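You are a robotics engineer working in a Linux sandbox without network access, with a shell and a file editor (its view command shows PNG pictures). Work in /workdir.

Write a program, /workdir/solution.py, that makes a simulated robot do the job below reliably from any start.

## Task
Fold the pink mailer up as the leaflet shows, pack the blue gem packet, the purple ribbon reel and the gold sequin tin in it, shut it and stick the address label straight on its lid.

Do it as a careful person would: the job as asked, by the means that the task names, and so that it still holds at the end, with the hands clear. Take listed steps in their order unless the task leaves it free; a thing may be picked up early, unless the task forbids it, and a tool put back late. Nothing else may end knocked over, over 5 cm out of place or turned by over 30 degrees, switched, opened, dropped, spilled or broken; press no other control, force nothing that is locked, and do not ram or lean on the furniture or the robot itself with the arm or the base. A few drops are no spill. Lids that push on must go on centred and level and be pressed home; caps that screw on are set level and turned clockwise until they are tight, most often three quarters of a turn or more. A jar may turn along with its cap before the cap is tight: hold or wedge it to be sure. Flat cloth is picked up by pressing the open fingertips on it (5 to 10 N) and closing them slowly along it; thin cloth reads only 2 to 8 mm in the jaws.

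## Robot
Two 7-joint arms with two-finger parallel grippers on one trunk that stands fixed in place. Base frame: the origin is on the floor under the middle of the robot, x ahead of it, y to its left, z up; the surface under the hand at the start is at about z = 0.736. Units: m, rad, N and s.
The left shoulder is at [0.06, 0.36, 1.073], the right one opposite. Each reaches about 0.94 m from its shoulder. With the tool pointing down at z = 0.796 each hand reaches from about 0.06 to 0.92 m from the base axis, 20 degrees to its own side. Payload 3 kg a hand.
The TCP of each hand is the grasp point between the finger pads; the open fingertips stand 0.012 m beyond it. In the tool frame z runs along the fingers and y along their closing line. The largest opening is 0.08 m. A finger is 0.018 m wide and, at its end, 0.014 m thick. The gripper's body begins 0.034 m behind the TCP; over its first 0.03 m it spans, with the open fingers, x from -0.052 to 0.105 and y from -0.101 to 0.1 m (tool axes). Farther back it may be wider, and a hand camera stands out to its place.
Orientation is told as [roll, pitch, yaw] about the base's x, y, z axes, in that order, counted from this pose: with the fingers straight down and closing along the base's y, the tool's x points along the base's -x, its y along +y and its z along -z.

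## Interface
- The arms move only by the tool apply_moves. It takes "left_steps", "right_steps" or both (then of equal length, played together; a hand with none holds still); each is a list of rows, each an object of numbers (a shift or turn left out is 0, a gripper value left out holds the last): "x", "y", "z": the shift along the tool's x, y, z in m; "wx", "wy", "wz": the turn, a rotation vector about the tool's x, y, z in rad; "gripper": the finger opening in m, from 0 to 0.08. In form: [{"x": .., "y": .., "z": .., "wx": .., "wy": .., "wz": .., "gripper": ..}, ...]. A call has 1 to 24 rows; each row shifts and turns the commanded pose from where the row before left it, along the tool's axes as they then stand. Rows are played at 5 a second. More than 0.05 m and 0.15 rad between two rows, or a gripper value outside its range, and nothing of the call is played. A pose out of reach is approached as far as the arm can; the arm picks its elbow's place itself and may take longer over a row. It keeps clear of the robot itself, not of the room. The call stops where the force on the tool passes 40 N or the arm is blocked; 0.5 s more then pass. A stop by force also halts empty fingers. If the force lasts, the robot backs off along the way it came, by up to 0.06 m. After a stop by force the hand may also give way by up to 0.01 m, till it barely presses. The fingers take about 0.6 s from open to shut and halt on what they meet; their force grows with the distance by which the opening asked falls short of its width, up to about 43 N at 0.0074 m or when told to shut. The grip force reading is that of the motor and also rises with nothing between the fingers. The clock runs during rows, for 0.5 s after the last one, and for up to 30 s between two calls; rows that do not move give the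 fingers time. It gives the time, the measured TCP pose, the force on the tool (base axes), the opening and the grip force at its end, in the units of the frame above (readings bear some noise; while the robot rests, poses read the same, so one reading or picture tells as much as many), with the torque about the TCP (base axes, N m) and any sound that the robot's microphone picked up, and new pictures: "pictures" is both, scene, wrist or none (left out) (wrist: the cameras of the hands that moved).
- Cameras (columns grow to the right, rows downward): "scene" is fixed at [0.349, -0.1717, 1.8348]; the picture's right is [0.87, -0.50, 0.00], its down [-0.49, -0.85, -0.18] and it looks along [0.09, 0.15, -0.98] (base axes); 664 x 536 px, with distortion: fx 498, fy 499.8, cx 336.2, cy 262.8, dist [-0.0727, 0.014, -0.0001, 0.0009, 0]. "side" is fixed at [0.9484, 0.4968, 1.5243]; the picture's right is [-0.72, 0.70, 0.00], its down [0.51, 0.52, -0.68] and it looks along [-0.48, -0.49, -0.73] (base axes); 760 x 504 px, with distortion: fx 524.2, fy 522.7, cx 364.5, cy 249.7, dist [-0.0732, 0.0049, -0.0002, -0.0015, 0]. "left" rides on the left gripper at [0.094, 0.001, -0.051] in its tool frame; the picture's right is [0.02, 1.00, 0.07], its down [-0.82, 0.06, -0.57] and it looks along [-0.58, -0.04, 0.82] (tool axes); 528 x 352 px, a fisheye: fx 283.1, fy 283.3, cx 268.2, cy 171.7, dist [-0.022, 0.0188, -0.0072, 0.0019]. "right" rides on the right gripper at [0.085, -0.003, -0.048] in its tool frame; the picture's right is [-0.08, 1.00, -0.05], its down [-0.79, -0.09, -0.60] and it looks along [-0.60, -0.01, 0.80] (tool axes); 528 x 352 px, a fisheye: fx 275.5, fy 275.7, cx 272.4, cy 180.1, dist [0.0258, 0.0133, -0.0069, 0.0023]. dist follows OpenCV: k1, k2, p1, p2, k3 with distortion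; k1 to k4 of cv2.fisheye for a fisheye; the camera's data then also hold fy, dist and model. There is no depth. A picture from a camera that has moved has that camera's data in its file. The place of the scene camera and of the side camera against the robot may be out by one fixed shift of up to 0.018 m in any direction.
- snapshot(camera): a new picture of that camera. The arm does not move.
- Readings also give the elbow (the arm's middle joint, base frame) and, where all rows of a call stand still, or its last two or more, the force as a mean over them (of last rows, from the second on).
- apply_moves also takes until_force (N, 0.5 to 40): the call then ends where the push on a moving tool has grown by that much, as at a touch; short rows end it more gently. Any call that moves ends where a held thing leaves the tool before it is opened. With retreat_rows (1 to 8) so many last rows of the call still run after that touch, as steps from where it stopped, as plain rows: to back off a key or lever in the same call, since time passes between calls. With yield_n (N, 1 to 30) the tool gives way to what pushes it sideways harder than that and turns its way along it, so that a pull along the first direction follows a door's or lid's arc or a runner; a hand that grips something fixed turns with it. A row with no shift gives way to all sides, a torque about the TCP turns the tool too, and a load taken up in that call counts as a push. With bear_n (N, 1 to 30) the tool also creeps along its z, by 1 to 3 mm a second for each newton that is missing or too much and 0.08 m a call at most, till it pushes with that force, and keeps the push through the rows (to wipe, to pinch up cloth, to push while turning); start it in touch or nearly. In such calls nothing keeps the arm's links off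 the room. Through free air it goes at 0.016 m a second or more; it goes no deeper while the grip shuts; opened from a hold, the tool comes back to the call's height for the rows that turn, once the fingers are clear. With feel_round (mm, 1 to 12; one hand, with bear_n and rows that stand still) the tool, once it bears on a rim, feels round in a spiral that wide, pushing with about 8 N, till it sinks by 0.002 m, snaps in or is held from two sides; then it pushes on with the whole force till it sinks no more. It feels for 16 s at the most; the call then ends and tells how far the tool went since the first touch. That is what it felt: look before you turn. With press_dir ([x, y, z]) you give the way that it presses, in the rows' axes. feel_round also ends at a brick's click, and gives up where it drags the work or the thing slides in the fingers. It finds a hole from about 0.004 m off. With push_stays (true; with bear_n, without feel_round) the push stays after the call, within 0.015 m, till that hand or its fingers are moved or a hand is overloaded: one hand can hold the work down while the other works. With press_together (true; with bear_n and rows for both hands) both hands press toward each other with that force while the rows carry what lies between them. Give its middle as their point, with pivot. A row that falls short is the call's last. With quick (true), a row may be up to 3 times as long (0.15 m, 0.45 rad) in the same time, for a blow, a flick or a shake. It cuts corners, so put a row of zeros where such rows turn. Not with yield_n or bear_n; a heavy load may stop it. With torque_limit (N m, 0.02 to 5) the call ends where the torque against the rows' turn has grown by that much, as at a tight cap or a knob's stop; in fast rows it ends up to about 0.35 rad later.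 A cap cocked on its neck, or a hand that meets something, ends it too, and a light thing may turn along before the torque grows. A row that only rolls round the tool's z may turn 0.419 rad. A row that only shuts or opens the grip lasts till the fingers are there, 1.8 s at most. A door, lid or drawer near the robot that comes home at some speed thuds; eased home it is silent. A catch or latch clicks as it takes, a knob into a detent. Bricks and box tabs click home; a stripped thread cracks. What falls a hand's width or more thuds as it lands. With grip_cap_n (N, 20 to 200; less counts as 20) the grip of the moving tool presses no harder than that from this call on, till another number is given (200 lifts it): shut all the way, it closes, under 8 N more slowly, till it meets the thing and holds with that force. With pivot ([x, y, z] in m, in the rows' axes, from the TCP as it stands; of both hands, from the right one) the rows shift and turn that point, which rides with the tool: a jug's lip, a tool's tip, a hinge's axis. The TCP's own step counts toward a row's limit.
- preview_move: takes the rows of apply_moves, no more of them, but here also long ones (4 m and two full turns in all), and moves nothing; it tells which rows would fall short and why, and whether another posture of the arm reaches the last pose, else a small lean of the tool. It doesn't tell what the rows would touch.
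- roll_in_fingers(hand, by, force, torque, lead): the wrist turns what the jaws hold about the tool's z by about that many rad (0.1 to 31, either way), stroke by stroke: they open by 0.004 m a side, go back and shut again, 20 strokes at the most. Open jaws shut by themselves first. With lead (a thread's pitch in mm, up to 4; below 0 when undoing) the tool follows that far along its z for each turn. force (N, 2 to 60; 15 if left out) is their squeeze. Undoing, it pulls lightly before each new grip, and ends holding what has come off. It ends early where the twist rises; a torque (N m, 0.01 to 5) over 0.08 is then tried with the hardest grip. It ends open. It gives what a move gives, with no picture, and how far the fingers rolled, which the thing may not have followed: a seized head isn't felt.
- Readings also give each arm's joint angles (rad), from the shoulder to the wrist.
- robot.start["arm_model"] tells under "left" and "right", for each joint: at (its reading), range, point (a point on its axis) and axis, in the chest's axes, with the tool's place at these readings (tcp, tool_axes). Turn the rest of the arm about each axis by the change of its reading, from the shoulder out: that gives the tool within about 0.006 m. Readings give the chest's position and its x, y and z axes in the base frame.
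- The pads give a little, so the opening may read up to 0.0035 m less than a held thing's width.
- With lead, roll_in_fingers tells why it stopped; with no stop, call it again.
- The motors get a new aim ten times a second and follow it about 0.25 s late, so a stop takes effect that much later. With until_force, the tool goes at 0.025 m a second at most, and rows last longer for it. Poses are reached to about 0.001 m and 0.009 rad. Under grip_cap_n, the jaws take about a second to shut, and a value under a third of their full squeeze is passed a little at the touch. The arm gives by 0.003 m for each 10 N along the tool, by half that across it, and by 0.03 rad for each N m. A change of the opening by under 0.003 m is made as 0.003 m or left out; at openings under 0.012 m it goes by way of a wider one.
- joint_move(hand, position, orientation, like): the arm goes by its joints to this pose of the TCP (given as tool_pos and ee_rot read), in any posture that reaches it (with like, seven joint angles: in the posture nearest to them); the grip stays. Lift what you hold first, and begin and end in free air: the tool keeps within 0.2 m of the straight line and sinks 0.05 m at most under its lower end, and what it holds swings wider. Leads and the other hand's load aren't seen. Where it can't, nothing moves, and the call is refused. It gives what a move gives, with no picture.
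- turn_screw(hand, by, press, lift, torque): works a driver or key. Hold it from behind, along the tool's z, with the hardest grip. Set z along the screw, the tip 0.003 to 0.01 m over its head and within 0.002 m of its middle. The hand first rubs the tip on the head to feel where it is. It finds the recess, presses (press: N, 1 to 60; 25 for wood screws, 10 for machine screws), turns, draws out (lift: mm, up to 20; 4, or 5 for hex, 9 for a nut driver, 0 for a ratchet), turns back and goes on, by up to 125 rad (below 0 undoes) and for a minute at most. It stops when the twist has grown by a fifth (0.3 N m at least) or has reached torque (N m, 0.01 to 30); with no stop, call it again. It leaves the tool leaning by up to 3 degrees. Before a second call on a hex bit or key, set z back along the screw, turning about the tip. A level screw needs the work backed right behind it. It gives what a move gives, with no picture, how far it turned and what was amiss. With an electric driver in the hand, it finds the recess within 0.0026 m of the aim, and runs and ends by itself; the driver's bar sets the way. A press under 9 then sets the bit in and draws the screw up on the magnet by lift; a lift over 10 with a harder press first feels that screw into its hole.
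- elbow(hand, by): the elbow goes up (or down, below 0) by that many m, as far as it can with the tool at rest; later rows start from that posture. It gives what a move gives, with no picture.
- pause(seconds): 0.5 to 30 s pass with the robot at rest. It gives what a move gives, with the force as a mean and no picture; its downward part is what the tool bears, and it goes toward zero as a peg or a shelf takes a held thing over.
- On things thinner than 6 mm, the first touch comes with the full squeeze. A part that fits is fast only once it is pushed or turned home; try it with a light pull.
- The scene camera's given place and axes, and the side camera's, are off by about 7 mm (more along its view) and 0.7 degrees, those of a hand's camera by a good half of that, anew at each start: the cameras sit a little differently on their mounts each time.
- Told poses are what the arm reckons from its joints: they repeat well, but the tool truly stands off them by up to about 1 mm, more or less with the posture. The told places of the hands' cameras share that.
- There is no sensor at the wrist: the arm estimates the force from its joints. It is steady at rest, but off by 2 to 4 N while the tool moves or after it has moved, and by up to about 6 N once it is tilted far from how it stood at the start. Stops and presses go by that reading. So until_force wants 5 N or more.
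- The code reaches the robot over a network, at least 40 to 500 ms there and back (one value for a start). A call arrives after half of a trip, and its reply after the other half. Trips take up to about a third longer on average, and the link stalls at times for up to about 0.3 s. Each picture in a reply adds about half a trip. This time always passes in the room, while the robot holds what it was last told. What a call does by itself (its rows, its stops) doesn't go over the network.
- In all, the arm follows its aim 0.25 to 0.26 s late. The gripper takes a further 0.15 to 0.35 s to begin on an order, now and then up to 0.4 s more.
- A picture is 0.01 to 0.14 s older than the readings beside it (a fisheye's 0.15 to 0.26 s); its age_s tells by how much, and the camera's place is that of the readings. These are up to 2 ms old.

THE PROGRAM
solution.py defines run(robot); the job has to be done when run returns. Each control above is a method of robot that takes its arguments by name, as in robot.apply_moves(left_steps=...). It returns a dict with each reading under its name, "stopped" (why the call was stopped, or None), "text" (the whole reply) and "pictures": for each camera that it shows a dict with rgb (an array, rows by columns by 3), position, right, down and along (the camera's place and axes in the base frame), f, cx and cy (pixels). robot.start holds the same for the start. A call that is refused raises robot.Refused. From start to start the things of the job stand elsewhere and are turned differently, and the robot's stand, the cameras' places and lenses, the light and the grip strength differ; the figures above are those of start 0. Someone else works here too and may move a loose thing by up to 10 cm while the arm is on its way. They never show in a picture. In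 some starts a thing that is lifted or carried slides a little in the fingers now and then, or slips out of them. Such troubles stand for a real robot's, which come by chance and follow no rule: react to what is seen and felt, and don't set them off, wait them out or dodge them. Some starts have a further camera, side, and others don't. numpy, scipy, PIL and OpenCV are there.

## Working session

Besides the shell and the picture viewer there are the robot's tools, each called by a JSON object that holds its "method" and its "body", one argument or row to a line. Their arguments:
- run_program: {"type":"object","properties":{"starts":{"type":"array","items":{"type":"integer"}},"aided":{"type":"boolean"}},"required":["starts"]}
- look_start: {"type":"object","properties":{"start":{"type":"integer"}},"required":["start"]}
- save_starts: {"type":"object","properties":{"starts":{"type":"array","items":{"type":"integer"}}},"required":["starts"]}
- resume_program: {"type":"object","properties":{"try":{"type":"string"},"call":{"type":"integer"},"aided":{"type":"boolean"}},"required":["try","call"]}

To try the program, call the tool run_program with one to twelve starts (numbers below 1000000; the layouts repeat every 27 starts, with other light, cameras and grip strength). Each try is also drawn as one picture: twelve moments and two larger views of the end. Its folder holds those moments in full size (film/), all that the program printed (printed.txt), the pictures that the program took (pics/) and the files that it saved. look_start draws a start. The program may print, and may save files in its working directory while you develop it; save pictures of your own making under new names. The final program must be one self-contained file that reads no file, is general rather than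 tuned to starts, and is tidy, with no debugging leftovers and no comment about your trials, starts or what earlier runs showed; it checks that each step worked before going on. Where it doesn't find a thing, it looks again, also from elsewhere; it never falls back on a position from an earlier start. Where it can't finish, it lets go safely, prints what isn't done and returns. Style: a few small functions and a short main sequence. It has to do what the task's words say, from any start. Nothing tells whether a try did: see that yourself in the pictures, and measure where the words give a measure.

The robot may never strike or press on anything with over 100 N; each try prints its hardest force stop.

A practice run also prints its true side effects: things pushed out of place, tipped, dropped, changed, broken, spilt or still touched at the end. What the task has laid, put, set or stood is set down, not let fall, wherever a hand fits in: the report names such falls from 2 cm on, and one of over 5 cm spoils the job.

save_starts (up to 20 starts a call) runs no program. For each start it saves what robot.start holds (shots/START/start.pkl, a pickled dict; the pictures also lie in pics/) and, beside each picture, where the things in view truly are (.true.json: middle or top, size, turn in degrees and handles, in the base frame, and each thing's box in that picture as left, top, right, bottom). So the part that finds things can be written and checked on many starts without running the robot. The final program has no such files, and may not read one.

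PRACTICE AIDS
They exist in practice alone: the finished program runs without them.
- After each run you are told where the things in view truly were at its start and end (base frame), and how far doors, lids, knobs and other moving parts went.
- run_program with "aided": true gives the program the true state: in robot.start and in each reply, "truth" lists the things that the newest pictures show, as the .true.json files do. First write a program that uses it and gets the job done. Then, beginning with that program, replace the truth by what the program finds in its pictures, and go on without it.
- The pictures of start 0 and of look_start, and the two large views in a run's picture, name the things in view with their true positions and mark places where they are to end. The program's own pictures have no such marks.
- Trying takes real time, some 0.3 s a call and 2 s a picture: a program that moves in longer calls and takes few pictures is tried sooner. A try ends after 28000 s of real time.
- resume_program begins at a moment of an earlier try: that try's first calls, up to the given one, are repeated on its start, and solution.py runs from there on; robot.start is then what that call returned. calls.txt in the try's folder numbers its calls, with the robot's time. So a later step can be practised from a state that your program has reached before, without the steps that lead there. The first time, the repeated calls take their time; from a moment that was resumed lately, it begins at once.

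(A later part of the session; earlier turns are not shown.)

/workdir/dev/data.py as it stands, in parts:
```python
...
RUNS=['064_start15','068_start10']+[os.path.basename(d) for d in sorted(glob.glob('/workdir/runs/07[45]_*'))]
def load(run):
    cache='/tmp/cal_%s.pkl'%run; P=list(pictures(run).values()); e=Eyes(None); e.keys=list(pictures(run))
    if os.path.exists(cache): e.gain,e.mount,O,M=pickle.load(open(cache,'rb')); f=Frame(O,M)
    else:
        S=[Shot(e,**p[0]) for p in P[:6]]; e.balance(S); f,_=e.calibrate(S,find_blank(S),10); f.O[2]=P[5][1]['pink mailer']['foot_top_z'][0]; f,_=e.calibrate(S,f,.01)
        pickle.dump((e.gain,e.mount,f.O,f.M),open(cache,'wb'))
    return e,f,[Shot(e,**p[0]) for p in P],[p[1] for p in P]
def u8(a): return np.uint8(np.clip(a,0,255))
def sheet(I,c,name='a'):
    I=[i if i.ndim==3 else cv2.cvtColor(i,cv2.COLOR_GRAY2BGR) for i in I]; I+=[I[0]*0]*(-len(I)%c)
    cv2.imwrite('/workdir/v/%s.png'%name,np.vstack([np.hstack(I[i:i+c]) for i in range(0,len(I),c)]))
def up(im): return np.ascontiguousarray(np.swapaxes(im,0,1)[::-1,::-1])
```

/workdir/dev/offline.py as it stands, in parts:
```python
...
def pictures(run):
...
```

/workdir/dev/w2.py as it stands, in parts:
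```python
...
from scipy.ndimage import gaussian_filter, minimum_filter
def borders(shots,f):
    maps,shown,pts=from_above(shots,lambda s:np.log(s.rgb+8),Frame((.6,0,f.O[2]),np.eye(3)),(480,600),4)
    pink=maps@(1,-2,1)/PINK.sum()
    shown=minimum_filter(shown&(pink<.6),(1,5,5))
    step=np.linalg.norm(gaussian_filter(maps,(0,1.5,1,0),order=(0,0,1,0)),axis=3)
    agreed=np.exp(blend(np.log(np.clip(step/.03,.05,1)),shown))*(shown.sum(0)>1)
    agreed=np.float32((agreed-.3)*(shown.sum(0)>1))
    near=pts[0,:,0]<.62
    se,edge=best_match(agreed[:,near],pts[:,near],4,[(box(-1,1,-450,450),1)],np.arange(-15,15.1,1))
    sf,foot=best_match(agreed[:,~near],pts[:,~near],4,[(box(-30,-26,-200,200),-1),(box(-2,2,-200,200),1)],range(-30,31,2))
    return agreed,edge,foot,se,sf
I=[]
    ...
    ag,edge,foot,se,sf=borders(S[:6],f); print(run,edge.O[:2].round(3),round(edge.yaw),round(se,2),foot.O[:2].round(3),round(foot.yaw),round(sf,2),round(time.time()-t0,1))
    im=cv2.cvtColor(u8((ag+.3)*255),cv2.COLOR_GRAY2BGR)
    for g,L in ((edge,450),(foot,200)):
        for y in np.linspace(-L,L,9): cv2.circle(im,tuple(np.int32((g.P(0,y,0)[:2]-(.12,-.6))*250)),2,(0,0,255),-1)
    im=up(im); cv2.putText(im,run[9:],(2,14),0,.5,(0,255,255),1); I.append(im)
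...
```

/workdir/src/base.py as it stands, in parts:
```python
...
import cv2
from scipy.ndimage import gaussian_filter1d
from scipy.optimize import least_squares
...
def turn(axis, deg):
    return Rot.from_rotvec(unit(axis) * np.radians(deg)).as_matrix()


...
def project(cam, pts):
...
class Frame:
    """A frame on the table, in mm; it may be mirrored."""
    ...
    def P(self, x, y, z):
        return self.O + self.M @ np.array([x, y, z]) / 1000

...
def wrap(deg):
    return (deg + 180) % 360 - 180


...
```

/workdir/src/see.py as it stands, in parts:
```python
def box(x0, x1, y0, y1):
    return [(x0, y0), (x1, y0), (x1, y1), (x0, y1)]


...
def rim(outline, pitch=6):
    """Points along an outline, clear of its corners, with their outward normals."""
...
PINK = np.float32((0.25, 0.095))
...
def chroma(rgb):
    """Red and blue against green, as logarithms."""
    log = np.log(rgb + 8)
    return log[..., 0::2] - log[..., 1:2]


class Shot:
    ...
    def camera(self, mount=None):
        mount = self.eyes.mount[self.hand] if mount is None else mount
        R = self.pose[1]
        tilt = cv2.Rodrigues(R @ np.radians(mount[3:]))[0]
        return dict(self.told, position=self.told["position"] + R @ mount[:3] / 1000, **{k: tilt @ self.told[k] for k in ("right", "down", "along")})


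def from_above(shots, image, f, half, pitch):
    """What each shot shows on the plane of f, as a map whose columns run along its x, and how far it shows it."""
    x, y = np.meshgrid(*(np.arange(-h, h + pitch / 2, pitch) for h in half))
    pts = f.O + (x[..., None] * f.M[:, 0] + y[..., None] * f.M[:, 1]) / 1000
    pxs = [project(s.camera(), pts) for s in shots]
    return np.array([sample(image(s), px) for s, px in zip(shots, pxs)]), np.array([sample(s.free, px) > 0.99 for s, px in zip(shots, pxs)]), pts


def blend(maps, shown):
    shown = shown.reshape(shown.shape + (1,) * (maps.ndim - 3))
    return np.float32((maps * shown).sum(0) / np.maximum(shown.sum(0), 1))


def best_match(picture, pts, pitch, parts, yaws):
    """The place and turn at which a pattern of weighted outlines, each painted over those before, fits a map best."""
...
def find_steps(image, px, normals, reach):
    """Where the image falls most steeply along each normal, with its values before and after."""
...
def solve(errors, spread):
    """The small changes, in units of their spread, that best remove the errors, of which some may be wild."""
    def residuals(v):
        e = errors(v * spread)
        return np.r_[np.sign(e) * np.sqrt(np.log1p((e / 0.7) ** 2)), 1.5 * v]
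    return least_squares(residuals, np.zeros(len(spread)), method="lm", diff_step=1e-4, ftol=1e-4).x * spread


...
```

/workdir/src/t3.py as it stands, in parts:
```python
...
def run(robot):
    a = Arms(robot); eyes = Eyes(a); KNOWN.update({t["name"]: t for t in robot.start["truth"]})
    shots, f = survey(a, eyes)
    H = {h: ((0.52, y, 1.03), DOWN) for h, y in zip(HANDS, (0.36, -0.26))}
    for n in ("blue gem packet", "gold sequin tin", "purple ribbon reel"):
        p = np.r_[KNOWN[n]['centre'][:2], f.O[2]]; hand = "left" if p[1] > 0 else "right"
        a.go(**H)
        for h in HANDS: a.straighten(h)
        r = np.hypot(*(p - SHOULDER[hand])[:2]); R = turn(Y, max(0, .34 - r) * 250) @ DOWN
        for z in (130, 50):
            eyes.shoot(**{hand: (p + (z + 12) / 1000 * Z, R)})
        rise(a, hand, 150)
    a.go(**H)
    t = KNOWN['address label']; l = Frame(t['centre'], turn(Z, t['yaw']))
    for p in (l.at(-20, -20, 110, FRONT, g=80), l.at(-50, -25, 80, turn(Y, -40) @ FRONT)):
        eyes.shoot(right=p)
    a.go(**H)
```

View /workdir/v/a.png

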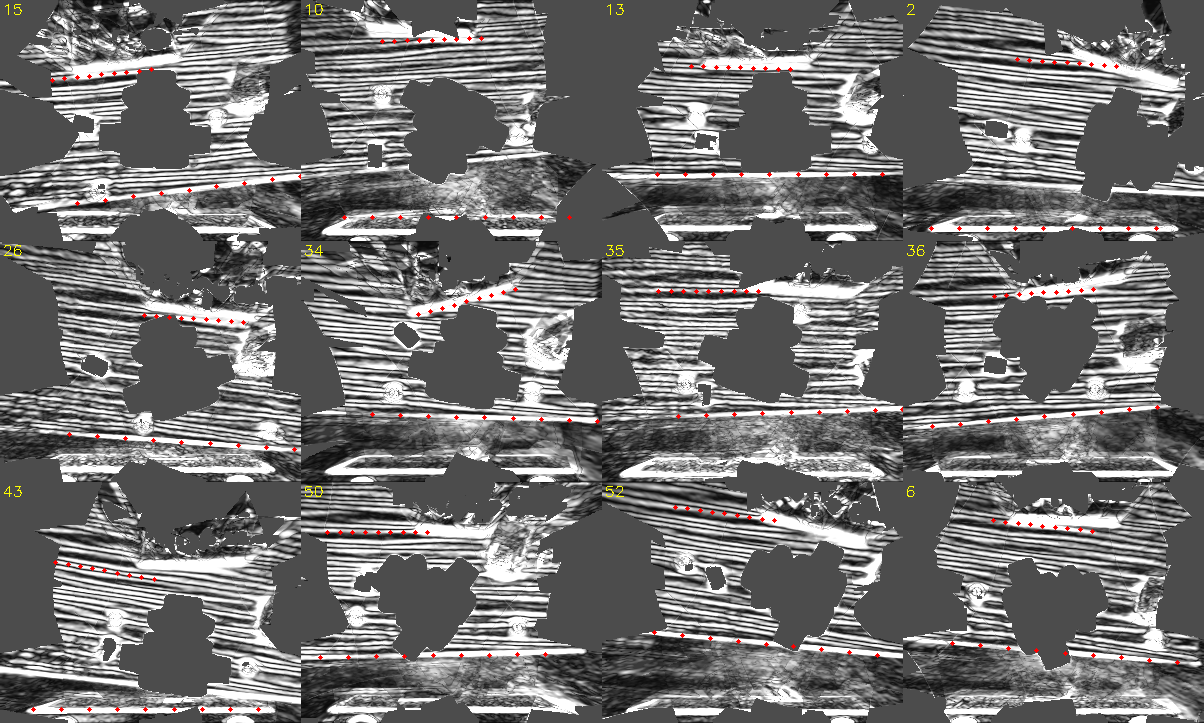

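```bash
cd /workdir/dev && python3 - <<'E'
s=open('w2.py').read()
a=s.index('def borders'); b=s.index('I=[]')
s=s[:a]+'''def borders(shots,f):
    maps,shown,pts=from_above(shots,lambda s:np.log(s.rgb+8),Frame((.64,0,f.O[2]),np.eye(3)),(420,600),4)
    pink=maps@(1,-2,1)/PINK.sum()
    shown=minimum_filter(shown&(pink<.6),(1,5,5))
    step=np.linalg.norm(gaussian_filter(maps@[[.33,1.5,0],[.33,-1.5,-1.5],[.33,0,1.5]],(0,1.5,1,0),order=(0,0,1,0)),axis=3)
    agreed=blend(np.log(np.clip(step/.03,.5,5)),shown)
    near=pts[0,:,0]<.62
    se,edge=best_match(agreed[:,near],pts[:,near],4,[(box(-1,1,-450,450),1)],np.arange(-15,15.1,.5))
    sf,foot=best_match(agreed[:,~near],pts[:,~near],4,[(box(-35,-25,-210,210),-.3),(box(-2,2,-210,210),1)],range(-30,31,1))
    return agreed,edge,foot,se,sf
'''+s[b:].replace('(ag+.3)*255','(ag+.7)*110').replace('(.12,-.6)','(.22,-.6)')
open('w2.py','w').write(s)
E
python3 w2.py
```

```text
064_start15 [ 0.324 -0.156] 7 1.14 [0.824 0.108] 7 1.11 0.2
068_start10 [ 0.444 -0.128] 6 0.56 [0.956 0.128] -4 1.1 0.2
074_start13 [0.38  0.064] 0 1.23 [ 0.832 -0.012] 3 0.96 0.2
075_start2 [ 0.332 -0.124] -4 0.96 [ 0.804 -0.288] -19 1.08 0.2
075_start26 [ 0.28  -0.112] -4 1.1 [ 0.796 -0.208] -8 0.99 0.2
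075_start34 [ 0.376 -0.136] -2 1.01 [ 0.844 -0.032] 16 1.05 0.2
075_start35 [ 0.396 -0.152] 2 1.11 [ 0.888 -0.204] -5 1.17 0.2
075_start36 [0.38  0.032] 5 1.07 [ 0.904 -0.084] 9 0.96 0.2
075_start43 [0.268 0.   ] -6 0.9 [ 0.756 -0.168] 1 1.04 0.2
075_start50 [ 0.396 -0.08 ] 2 1.26 [ 0.888 -0.028] -4 0.86 0.2
075_start52 [ 0.428 -0.152] -6 1.15 [ 0.896 -0.24 ] -16 0.8 0.2
075_start6 [0.408 0.044] -5 0.89 [ 0.928 -0.044] -1 0.69 0.2
```

View /workdir/v/a.png

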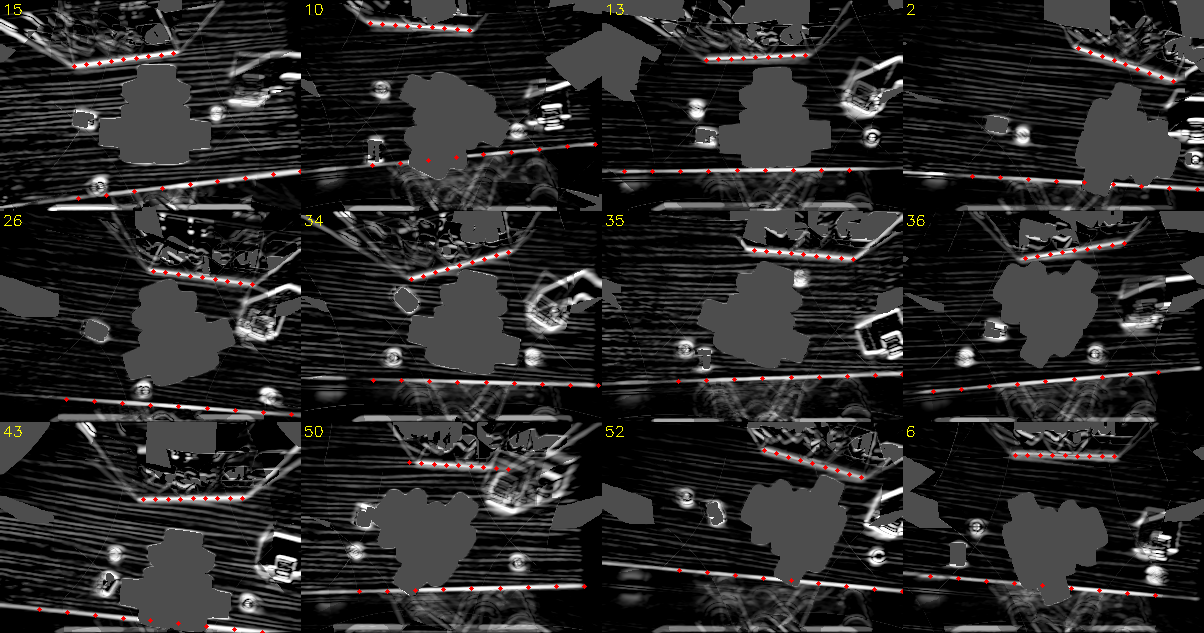

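```bash
cd /workdir/dev && cat > w3.py <<'E'
from data import *
I=[]; N=("blue gem packet","gold sequin tin","purple ribbon reel")
for run in RUNS[2:]:
    e,f,S,T=load(run); print(run,[(T[5][n]['tilt'],np.int32(np.array(T[5][n]['size'])*1000).tolist()) for n in N],[[int(np.linalg.norm(np.subtract(T[k][n]['centre'],T[5][n]['centre']))*1000) for k in (6+2*j,7+2*j)] for j,n in enumerate(N)])
    for j,n in enumerate(N):
        for ks in (range(6),[6+2*j],[7+2*j]):
            p=T[ks[-1]][n]['centre']
            maps,shown,pts=from_above([S[k] for k in ks],lambda s:s.rgb,Frame((*p[:2],f.O[2]+.016),np.eye(3)),(52,52),1)
            I.append(up(u8(blend(maps,shown)*1.2)[...,::-1]))
    for ks in (range(6),[12],[13]):
        maps,shown,pts=from_above([S[k] for k in ks],lambda s:s.rgb,Frame(T[12]['address label']['centre'],np.eye(3)),(52,52),1)
        I.append(up(u8(blend(maps,shown)*1.1)[...,::-1]))
sheet(I,12)
E
python3 w3.py
```

```text
074_start13 [(0, [70, 43, 15]), (0, [50, 50, 15]), (0, [53, 53, 16])] [[0, 0], [0, 0], [0, 0]]
075_start2 [(0, [67, 41, 16]), (0, [51, 51, 17]), (0, [52, 52, 15])] [[0, 0], [0, 0], [0, 0]]
075_start26 [(0, [74, 45, 16]), (0, [49, 49, 17]), (0, [49, 49, 17])] [[0, 58], [0, 0], [0, 0]]
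075_start34 [(0, [77, 47, 16]), (0, [51, 51, 16]), (0, [54, 54, 15])] [[0, 0], [0, 94], [0, 0]]
075_start35 [(0, [68, 42, 17]), (0, [49, 49, 15]), (0, [52, 52, 16])] [[0, 0], [0, 75], [0, 0]]
075_start36 [(0, [74, 46, 17]), (0, [50, 50, 15]), (0, [53, 53, 17])] [[0, 0], [0, 0], [0, 0]]
075_start43 [(0, [74, 45, 15]), (0, [47, 47, 15]), (0, [51, 51, 16])] [[0, 0], [0, 0], [0, 0]]
075_start50 [(0, [71, 43, 15]), (0, [48, 48, 15]), (0, [51, 51, 15])] [[0, 0], [0, 0], [0, 0]]
075_start52 [(0, [70, 43, 16]), (0, [49, 49, 15]), (0, [51, 51, 16])] [[0, 0], [0, 0], [0, 0]]
075_start6 [(0, [75, 46, 15]), (0, [51, 51, 16]), (0, [52, 52, 16])] [[0, 0], [0, 0], [0, 0]]
```

View /workdir/v/a.png

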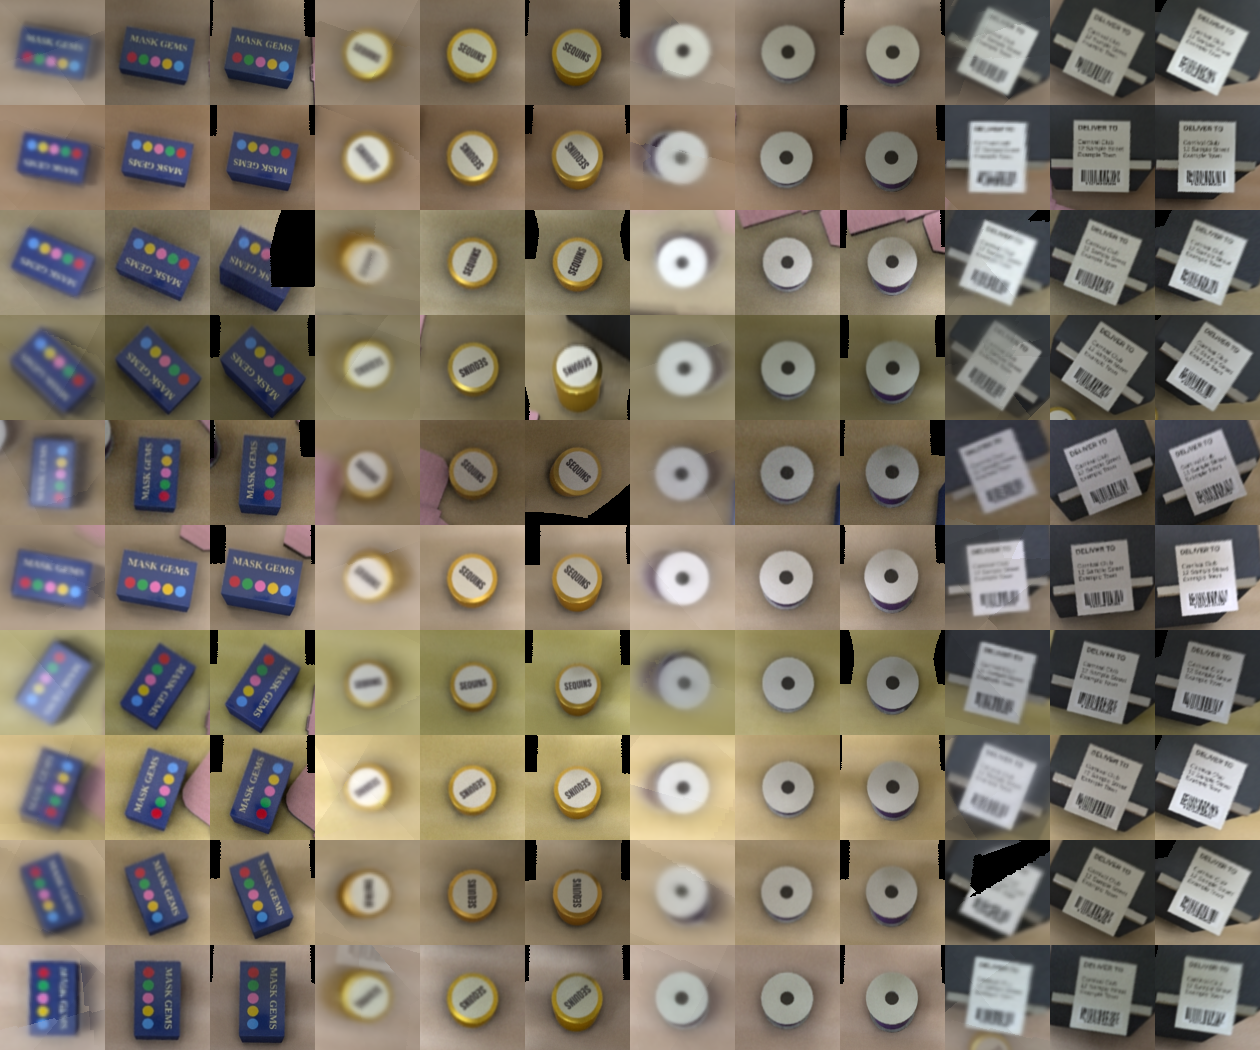

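```bash
cd /workdir && sed -i 's/from scipy.ndimage import gaussian_filter1d/from scipy.ndimage import gaussian_filter, gaussian_filter1d, grey_closing, minimum_filter/' src/base.py && cat > src/find.py <<'E'


def find_borders(shots, z):
    """Frames on the table's near edge and on the foot of the leaflet: the long steps in colour on which the views agree."""
    maps, shown, pts = from_above(shots, tones, Frame((0.64, 0, z), np.eye(3)), (420, 600), 4)
    shown = minimum_filter(shown & (maps[..., 1:].sum(3) < 0.9 * PINK.sum()), (1, 5, 5))
    step = np.linalg.norm(gaussian_filter(maps, (0, 1.5, 1, 0), order=(0, 0, 1, 0)), axis=3)
    step, near = blend(np.log(np.clip(step / 0.03, 0.5, 5)), shown), pts[0, :, 0] < 0.62
    return (best_match(step[:, near], pts[:, near], 4, [(box(-1, 1, -450, 450), 1)], np.arange(-15, 15.1, 0.5))[1],
            best_match(step[:, ~near], pts[:, ~near], 4, [(box(-35, -25, -210, 210), -0.3), (box(-2, 2, -210, 210), 1)], range(-30, 31))[1])


def tones(shot):
    return np.dstack([np.log(shot.rgb + 8).mean(2), 1.5 * shot.chroma])


class Thing(Frame):
    """A thing on the table, to be gripped across its y axis unless it is round."""

    def __init__(self, centre, yaw, width, round):
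        super().__init__(centre, turn(Z, yaw))
        self.width, self.round = width, round


def find_packet(shots, centre, half, pitch):
    """The largest patch that is blue both at the packet's foot and at its top."""
    blue = np.inf
    for z in (0, 0.016):
        maps, shown, pts = from_above(shots, lambda s: s.chroma[..., 1] - s.chroma[..., 0], Frame(centre + z * Z, np.eye(3)), half, pitch)
        blue = np.minimum(blue, grey_closing(blend(maps, shown), 14 // pitch))
    patches = cv2.findContours(np.uint8(blue > max(0.3, 0.4 * blue.max())), cv2.RETR_EXTERNAL, cv2.CHAIN_APPROX_NONE)[0]
    patches = [p for p in patches if 700 < cv2.contourArea(p) * pitch**2 < 5000]
    if patches:
        (column, row), size, yaw = cv2.minAreaRect(max(patches, key=lambda p: blue[tuple(np.int32(p.mean((0, 1))[::-1]))]))
        return Thing(pts[0, 0] + np.array([column * pitch, row * pitch, -16]) / 1000, yaw + 90 * (size[0] < size[1]), min(size) * pitch, False)


def find_disc(shots, centre, half, pitch, gold):
    """The best circle at the height of the tin's and the reel's tops, by choice one with, or without, a gold rim."""
    maps, shown, pts = from_above(shots, tones, Frame(centre + 0.016 * Z, np.eye(3)), half, pitch)
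    dy, dx = (gaussian_filter(maps, (0, 1, 1, 0), order=(0, k, 1 - k, 0)) for k in (1, 0))
    lie = np.stack([(dx * dx - dy * dy).sum(3), 2 * (dx * dy).sum(3)], 3) / ((dx * dx + dy * dy).sum(3, keepdims=True) + 0.03**2)
    lie, blue = blend(lie, minimum_filter(shown, (1, 5, 5))), blend(maps[..., 2], shown)
    y, x = np.mgrid[-32:33:pitch, -32:33:pitch]

    def around(image, radius, weight=1):
        ring = np.exp(-(np.hypot(x, y) - radius) ** 2 / 3)
        return cv2.filter2D(image, -1, ring * weight / ring.sum(), borderType=cv2.BORDER_CONSTANT)
    circle = np.max([sum(around(lie[..., k], r, f(2 * np.arctan2(y, x))) for k, f in enumerate((np.cos, np.sin))) for r in np.arange(17.5, 29, 1.5)], 0)
    best = np.unravel_index((circle + np.clip(around(blue, 22) + 0.4, -0.15, 0.15) * (-1 if gold else 1)).argmax(), circle.shape)
    DBG[:] = circle[best], around(blue, 22)[best], circle, pts
    if circle[best] > 0.5:
        return Thing(pts[best] - 0.016 * Z, 0, 50, True)


LABEL = box(-28, 28, -35, 35)
DBG = []


def find_label(shots, centre, half, pitch, ground, yaws):
    """The white label on a darker ground, with how much it stands out."""
    maps, shown, pts = from_above(shots, lambda s: np.log(s.rgb[..., 1] + 8), Frame(centre, np.eye(3)), half, pitch)
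    light = blend(np.clip(grey_closing(maps, (1, 8 // pitch, 8 // pitch)) - np.median(maps[shown]), -0.7, 0.4), shown)
    return best_match(light, pts, pitch, [ground, (LABEL, 1)], yaws)


def fit_label(shots, l):
    """Fit the label's outline to where its white ends; gives its frame and the share of the outline that fits."""
    def pixels(shot, v, pts):
        return project(shot.camera(), l.P(*v[:3]) + pts @ (l.M @ turn(Z, v[3])).T / 1000)

    def edges(shot):
        px = pixels(shot, change, flat)
        normals = (pixels(shot, change, flat + np.cross(Z, outward)) - px)[:, ::-1] * (-1, 1)
        normals /= np.linalg.norm(normals, axis=1)[:, None]
        edge, before, after = find_steps(grey_closing(shot.rgb[..., 1], 9), px, normals, reach)
        ok = before > 1.15 * after
        return flat[ok], edge[ok], normals[ok]

    def errors(v):
        return np.concatenate([((pixels(s, v, p) - edge) * normals).sum(1) for s, (p, edge, normals) in zip(shots, found)])
    flat, outward = rim(LABEL, 3).transpose(1, 0, 2)[..., :3]
    change = np.zeros(4)
    for reach in (8, 3):
        found = [edges(s) for s in shots]
        change = solve(errors, np.array([10, 10, 2, 10]))
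    return Frame(l.P(*change[:3]), l.M @ turn(Z, change[3])), (abs(errors(change)) < 1.5).sum() / len(flat) / len(shots)
E
cat > dev/w4.py <<'E'
from data import *
import time
N=("blue gem packet","gold sequin tin","purple ribbon reel")
for run in RUNS:
    e,f,S,T=load(run); z=f.O[2]; print(run[9:],end=': '); t0=time.time()
    for j,n in enumerate(N):
        for ks in (range(6),[6+2*j],[7+2*j])[:1 if run<'07' else 3]:
            tr=T[ks[-1]][n]; args=([S[k] for k in ks],)+((np.array([.55,-.05,z]),(320,580),2) if len(ks)>1 else (np.r_[T[5][n]['centre'][:2],z],(140,140),1))
            t=find_packet(*args) if j==0 else find_disc(*args,j==1)
            if t is None: print('None',end=' ')
            else: print('%.1f'%(np.linalg.norm(t.O[:2]-tr['centre'][:2])*1000)+('/%.0f/%.0f'%((t.yaw-tr['yaw']+90)%180-90,t.width-tr['size'][1]*1000) if j==0 else ''),end='')
            if j:
                c,pts=DBG[2:]; far=np.min([np.linalg.norm(pts[...,:2]-T[ks[-1]][m]['centre'][:2],axis=2) for m in N[1:]],0)>.025
                print('(%.0f,%.0f,%.0f)'%(DBG[0]*100,c[far].max()*100,DBG[1]*100),end='')
            print(end=' ')
        print('|',end=' ')
    FE=(box(-58,58,-11,107),-.35); tr=T[5]['address label']
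    sc,l=find_label(S[:6],(.55,-.05,z+.075),(320,580),4,FE,range(0,360,6)); print('%.2f %.0f %.0f'%(sc,np.linalg.norm(l.O-tr['centre'])*1000,wrap(l.yaw-tr['yaw'])),end=' ')
    if run>'07':
      for ks in ([12],[12,13]):
        sc,k=find_label([S[i] for i in ks],l.O,(130,130),2,FE,l.yaw+np.arange(-30,31,3)); k,sh=fit_label([S[i] for i in ks],k); print('%.2f %.2f'%(sc,sh),((k.O-tr['centre'])*1000).round(1),'%.1f'%wrap(k.yaw-tr['yaw']),end=' ')
    print('%.0fs'%(time.time()-t0))
E
cd dev; MODS=find python3 w4.py
```

```text
15: 2.0/-1/-2 | 2.2(95,57,-81) | 0.0(90,57,-6) | 0.40 1 -2 1s
10: 2.2/0/-9 | 1.0(95,57,-58) | 2.2(90,57,-10) | 0.41 3 11 1s
13: 0.5/0/-3 1.3/1/-4 1.6/0/-4 | 0.0(94,53,-71) 1.4(97,29,-132) 1.0(94,27,-130) | 2.2(93,53,-8) 1.0(86,28,-15) 0.0(83,28,-16) | 0.38 3 8 0.38 0.95 [-0.8 -0.4  2.3] -0.2 0.40 0.84 [ 0.5 -0.6 -0.3] -0.4 1s
2: 0.4/-0/-3 0.6/0/-3 0.1/0/-4 | 1.0(96,58,-57) 2.0(94,51,-82) 3.0(93,30,-80) | 1.0(90,58,-4) 1.0(87,37,-10) 1.0(86,31,-13) | 0.42 2 1 0.40 0.96 [0.1 1.3 1.8] -0.1 0.40 0.98 [0.3 1.2 0.8] -0.2 1s
26: 0.6/-0/0 0.4/0/-2 0.8/-0/-3 | 0.0(80,57,-51) 0.0(96,26,-105) 1.0(95,30,-114) | 1.0(88,57,1) 0.0(87,43,-3) 1.0(81,36,-7) | 0.40 2 4 0.43 1.00 [-0.9  0.3  1.4] 0.2 0.44 1.00 [-0.5  0.2  0.6] 0.2 1s
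34: 1.6/-1/-3 1.3/0/-3 1.8/-1/-2 | 1.0(93,57,-53) 1.0(95,30,-96) 1.0(93,52,-59) | 2.2(94,57,-2) 1.0(90,29,-11) 0.0(86,37,-13) | 0.33 2 4 0.43 0.96 [-0.2 -0.9  2.7] 0.0 0.42 0.98 [ 0.4 -1.2  1. ] 0.0 1s
35: 0.4/2/-3 0.2/-1/-1 0.6/-0/-1 | 0.0(93,54,-47) 1.4(94,35,-92) 2.8(91,34,-82) | 2.2(91,54,1) 0.0(89,47,-3) 1.0(84,50,-4) | 0.40 2 8 0.35 0.98 [-0.5 -0.4  1.3] -0.2 0.35 0.98 [-0.2 -0.3  0.5] -0.3 1s
36: 1.4/-0/-2 1.2/0/-2 0.8/0/-2 | 0.0(87,56,-49) 1.0(96,40,-101) 0.0(93,17,-100) | 1.0(89,56,3) 1.0(88,28,-2) 1.4(80,37,-4) | 0.37 1 12 0.37 0.96 [-1.3  0.2  1.6] -0.3 0.35 0.97 [-0.6  0.4  0.1] -0.3 1s
43: 1.0/-1/-7 2.5/-1/-3 3.6/0/-4 | 2.0(94,54,-64) 2.2(96,38,-104) 3.2(94,37,-105) | 2.8(86,54,-4) 1.4(89,38,-3) 0.0(87,29,-5) | 0.36 2 -4 0.38 1.00 [-2.   0.3  3. ] -0.2 0.39 0.97 [-1.3  0.3  1.4] -0.2 1s
50: 1.9/-2/-14 1.1/0/-1 1.9/0/-1 | 1.4(90,59,-60) 1.0(96,51,-122) 1.0(94,48,-121) | 1.4(90,59,-4) 1.4(84,20,-7) 0.0(78,15,-8) | 0.35 2 4 0.32 0.95 [-0.3 -0.2  1.6] 0.2 0.36 0.98 [ 0.3 -0.3  0.3] 0.2 1s
52: 1.5/-1/-3 1.0/0/-3 0.8/0/-2 | 1.0(94,55,-55) 1.0(94,34,-104) 0.0(91,30,-101) | 3.6(83,55,-7) 1.0(84,50,-9) 1.4(78,46,-11) | 0.25 1 98 0.21 0.23 [104.6 -87.   -0.2] 97.5 0.20 0.20 [ 2.5 -3.6 -0.4] 67.8 1s
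6: 2.2/1/-6 1.1/1/-3 2.2/1/-2 | 1.0(87,62,-56) 0.0(96,43,-114) 0.0(93,33,-119) | 1.0(84,62,-4) 1.0(80,43,-9) 1.4(73,44,-11) | 0.41 1 3 0.37 1.00 [-0.5 -0.   3.1] 0.3 0.37 0.99 [ 0.3 -0.   1.6] 0.2 1s
```

```bash
cd /workdir; cd dev; python3 - <<'E'
from offline import *
S={"front wall": "F", "back wall": "B", "left front ear": "lfe", "right front ear": "rfe", "left back ear": "lbe", "right back ear": "rbe","left outer wall": "Lo", "left wall top": "Lt", "left inner wall": "Li", "right outer wall": "Ro", "right wall top": "Rt", "right inner wall": "Ri","lid": "lid", "left lid wing": "lw", "right lid wing": "rw", "tuck flap": "tuck"}
A={}
for run in ('068','071','073'):
  for k,(kw,T,i) in pictures(run).items():
    N={v:round(T['pink mailer '+n]['now']) for n,v in S.items() if 'pink mailer '+n in T}
    ch={a:b for a,b in N.items() if abs(b-A.get(a,0))>1}; A.update(ch)
    if k>90: print(k,kw['hand'][0],*['%s=%d'%x for x in ch.items()],end=' | ')
E
```

```text
95 l | 96 r | 127 l F=92 lfe=-29 rfe=-29 | 128 r | 163 l F=84 rfe=90 rbe=88 | 164 r | 197 l lfe=92 lbe=90 | 198 r | 225 l B=84 Rt=3 Ri=11 | 232 r lbe=92 | 235 r B=90 lbe=94 | 238 r B=87 | 256 r B=90 lbe=98 Ro=55 Ri=40 | 301 l F=89 B=87 lbe=89 Ro=90 Rt=86 Ri=94 | 303 r | 308 l rbe=90 | 339 l Lo=48 Li=43 | 375 l lfe=89 Lo=90 Lt=90 Li=89 Ri=92 | 376 r | 383 l B=89 | 384 r | 387 l | 389 l | 395 l | 404 l | 405 r | 409 r | 411 r | 416 r | 423 l | 424 r | 428 l | 430 l | 432 l | 438 l | 445 l | 446 r | 451 l | 461 l lw=94 | 462 r | 467 r | 476 r rw=92 | 487 r B=91 lid=-4 tuck=47 | 500 l lid=92 tuck=88 | 501 r | 504 r | 506 r | 514 r | 531 l | 533 r | 
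```

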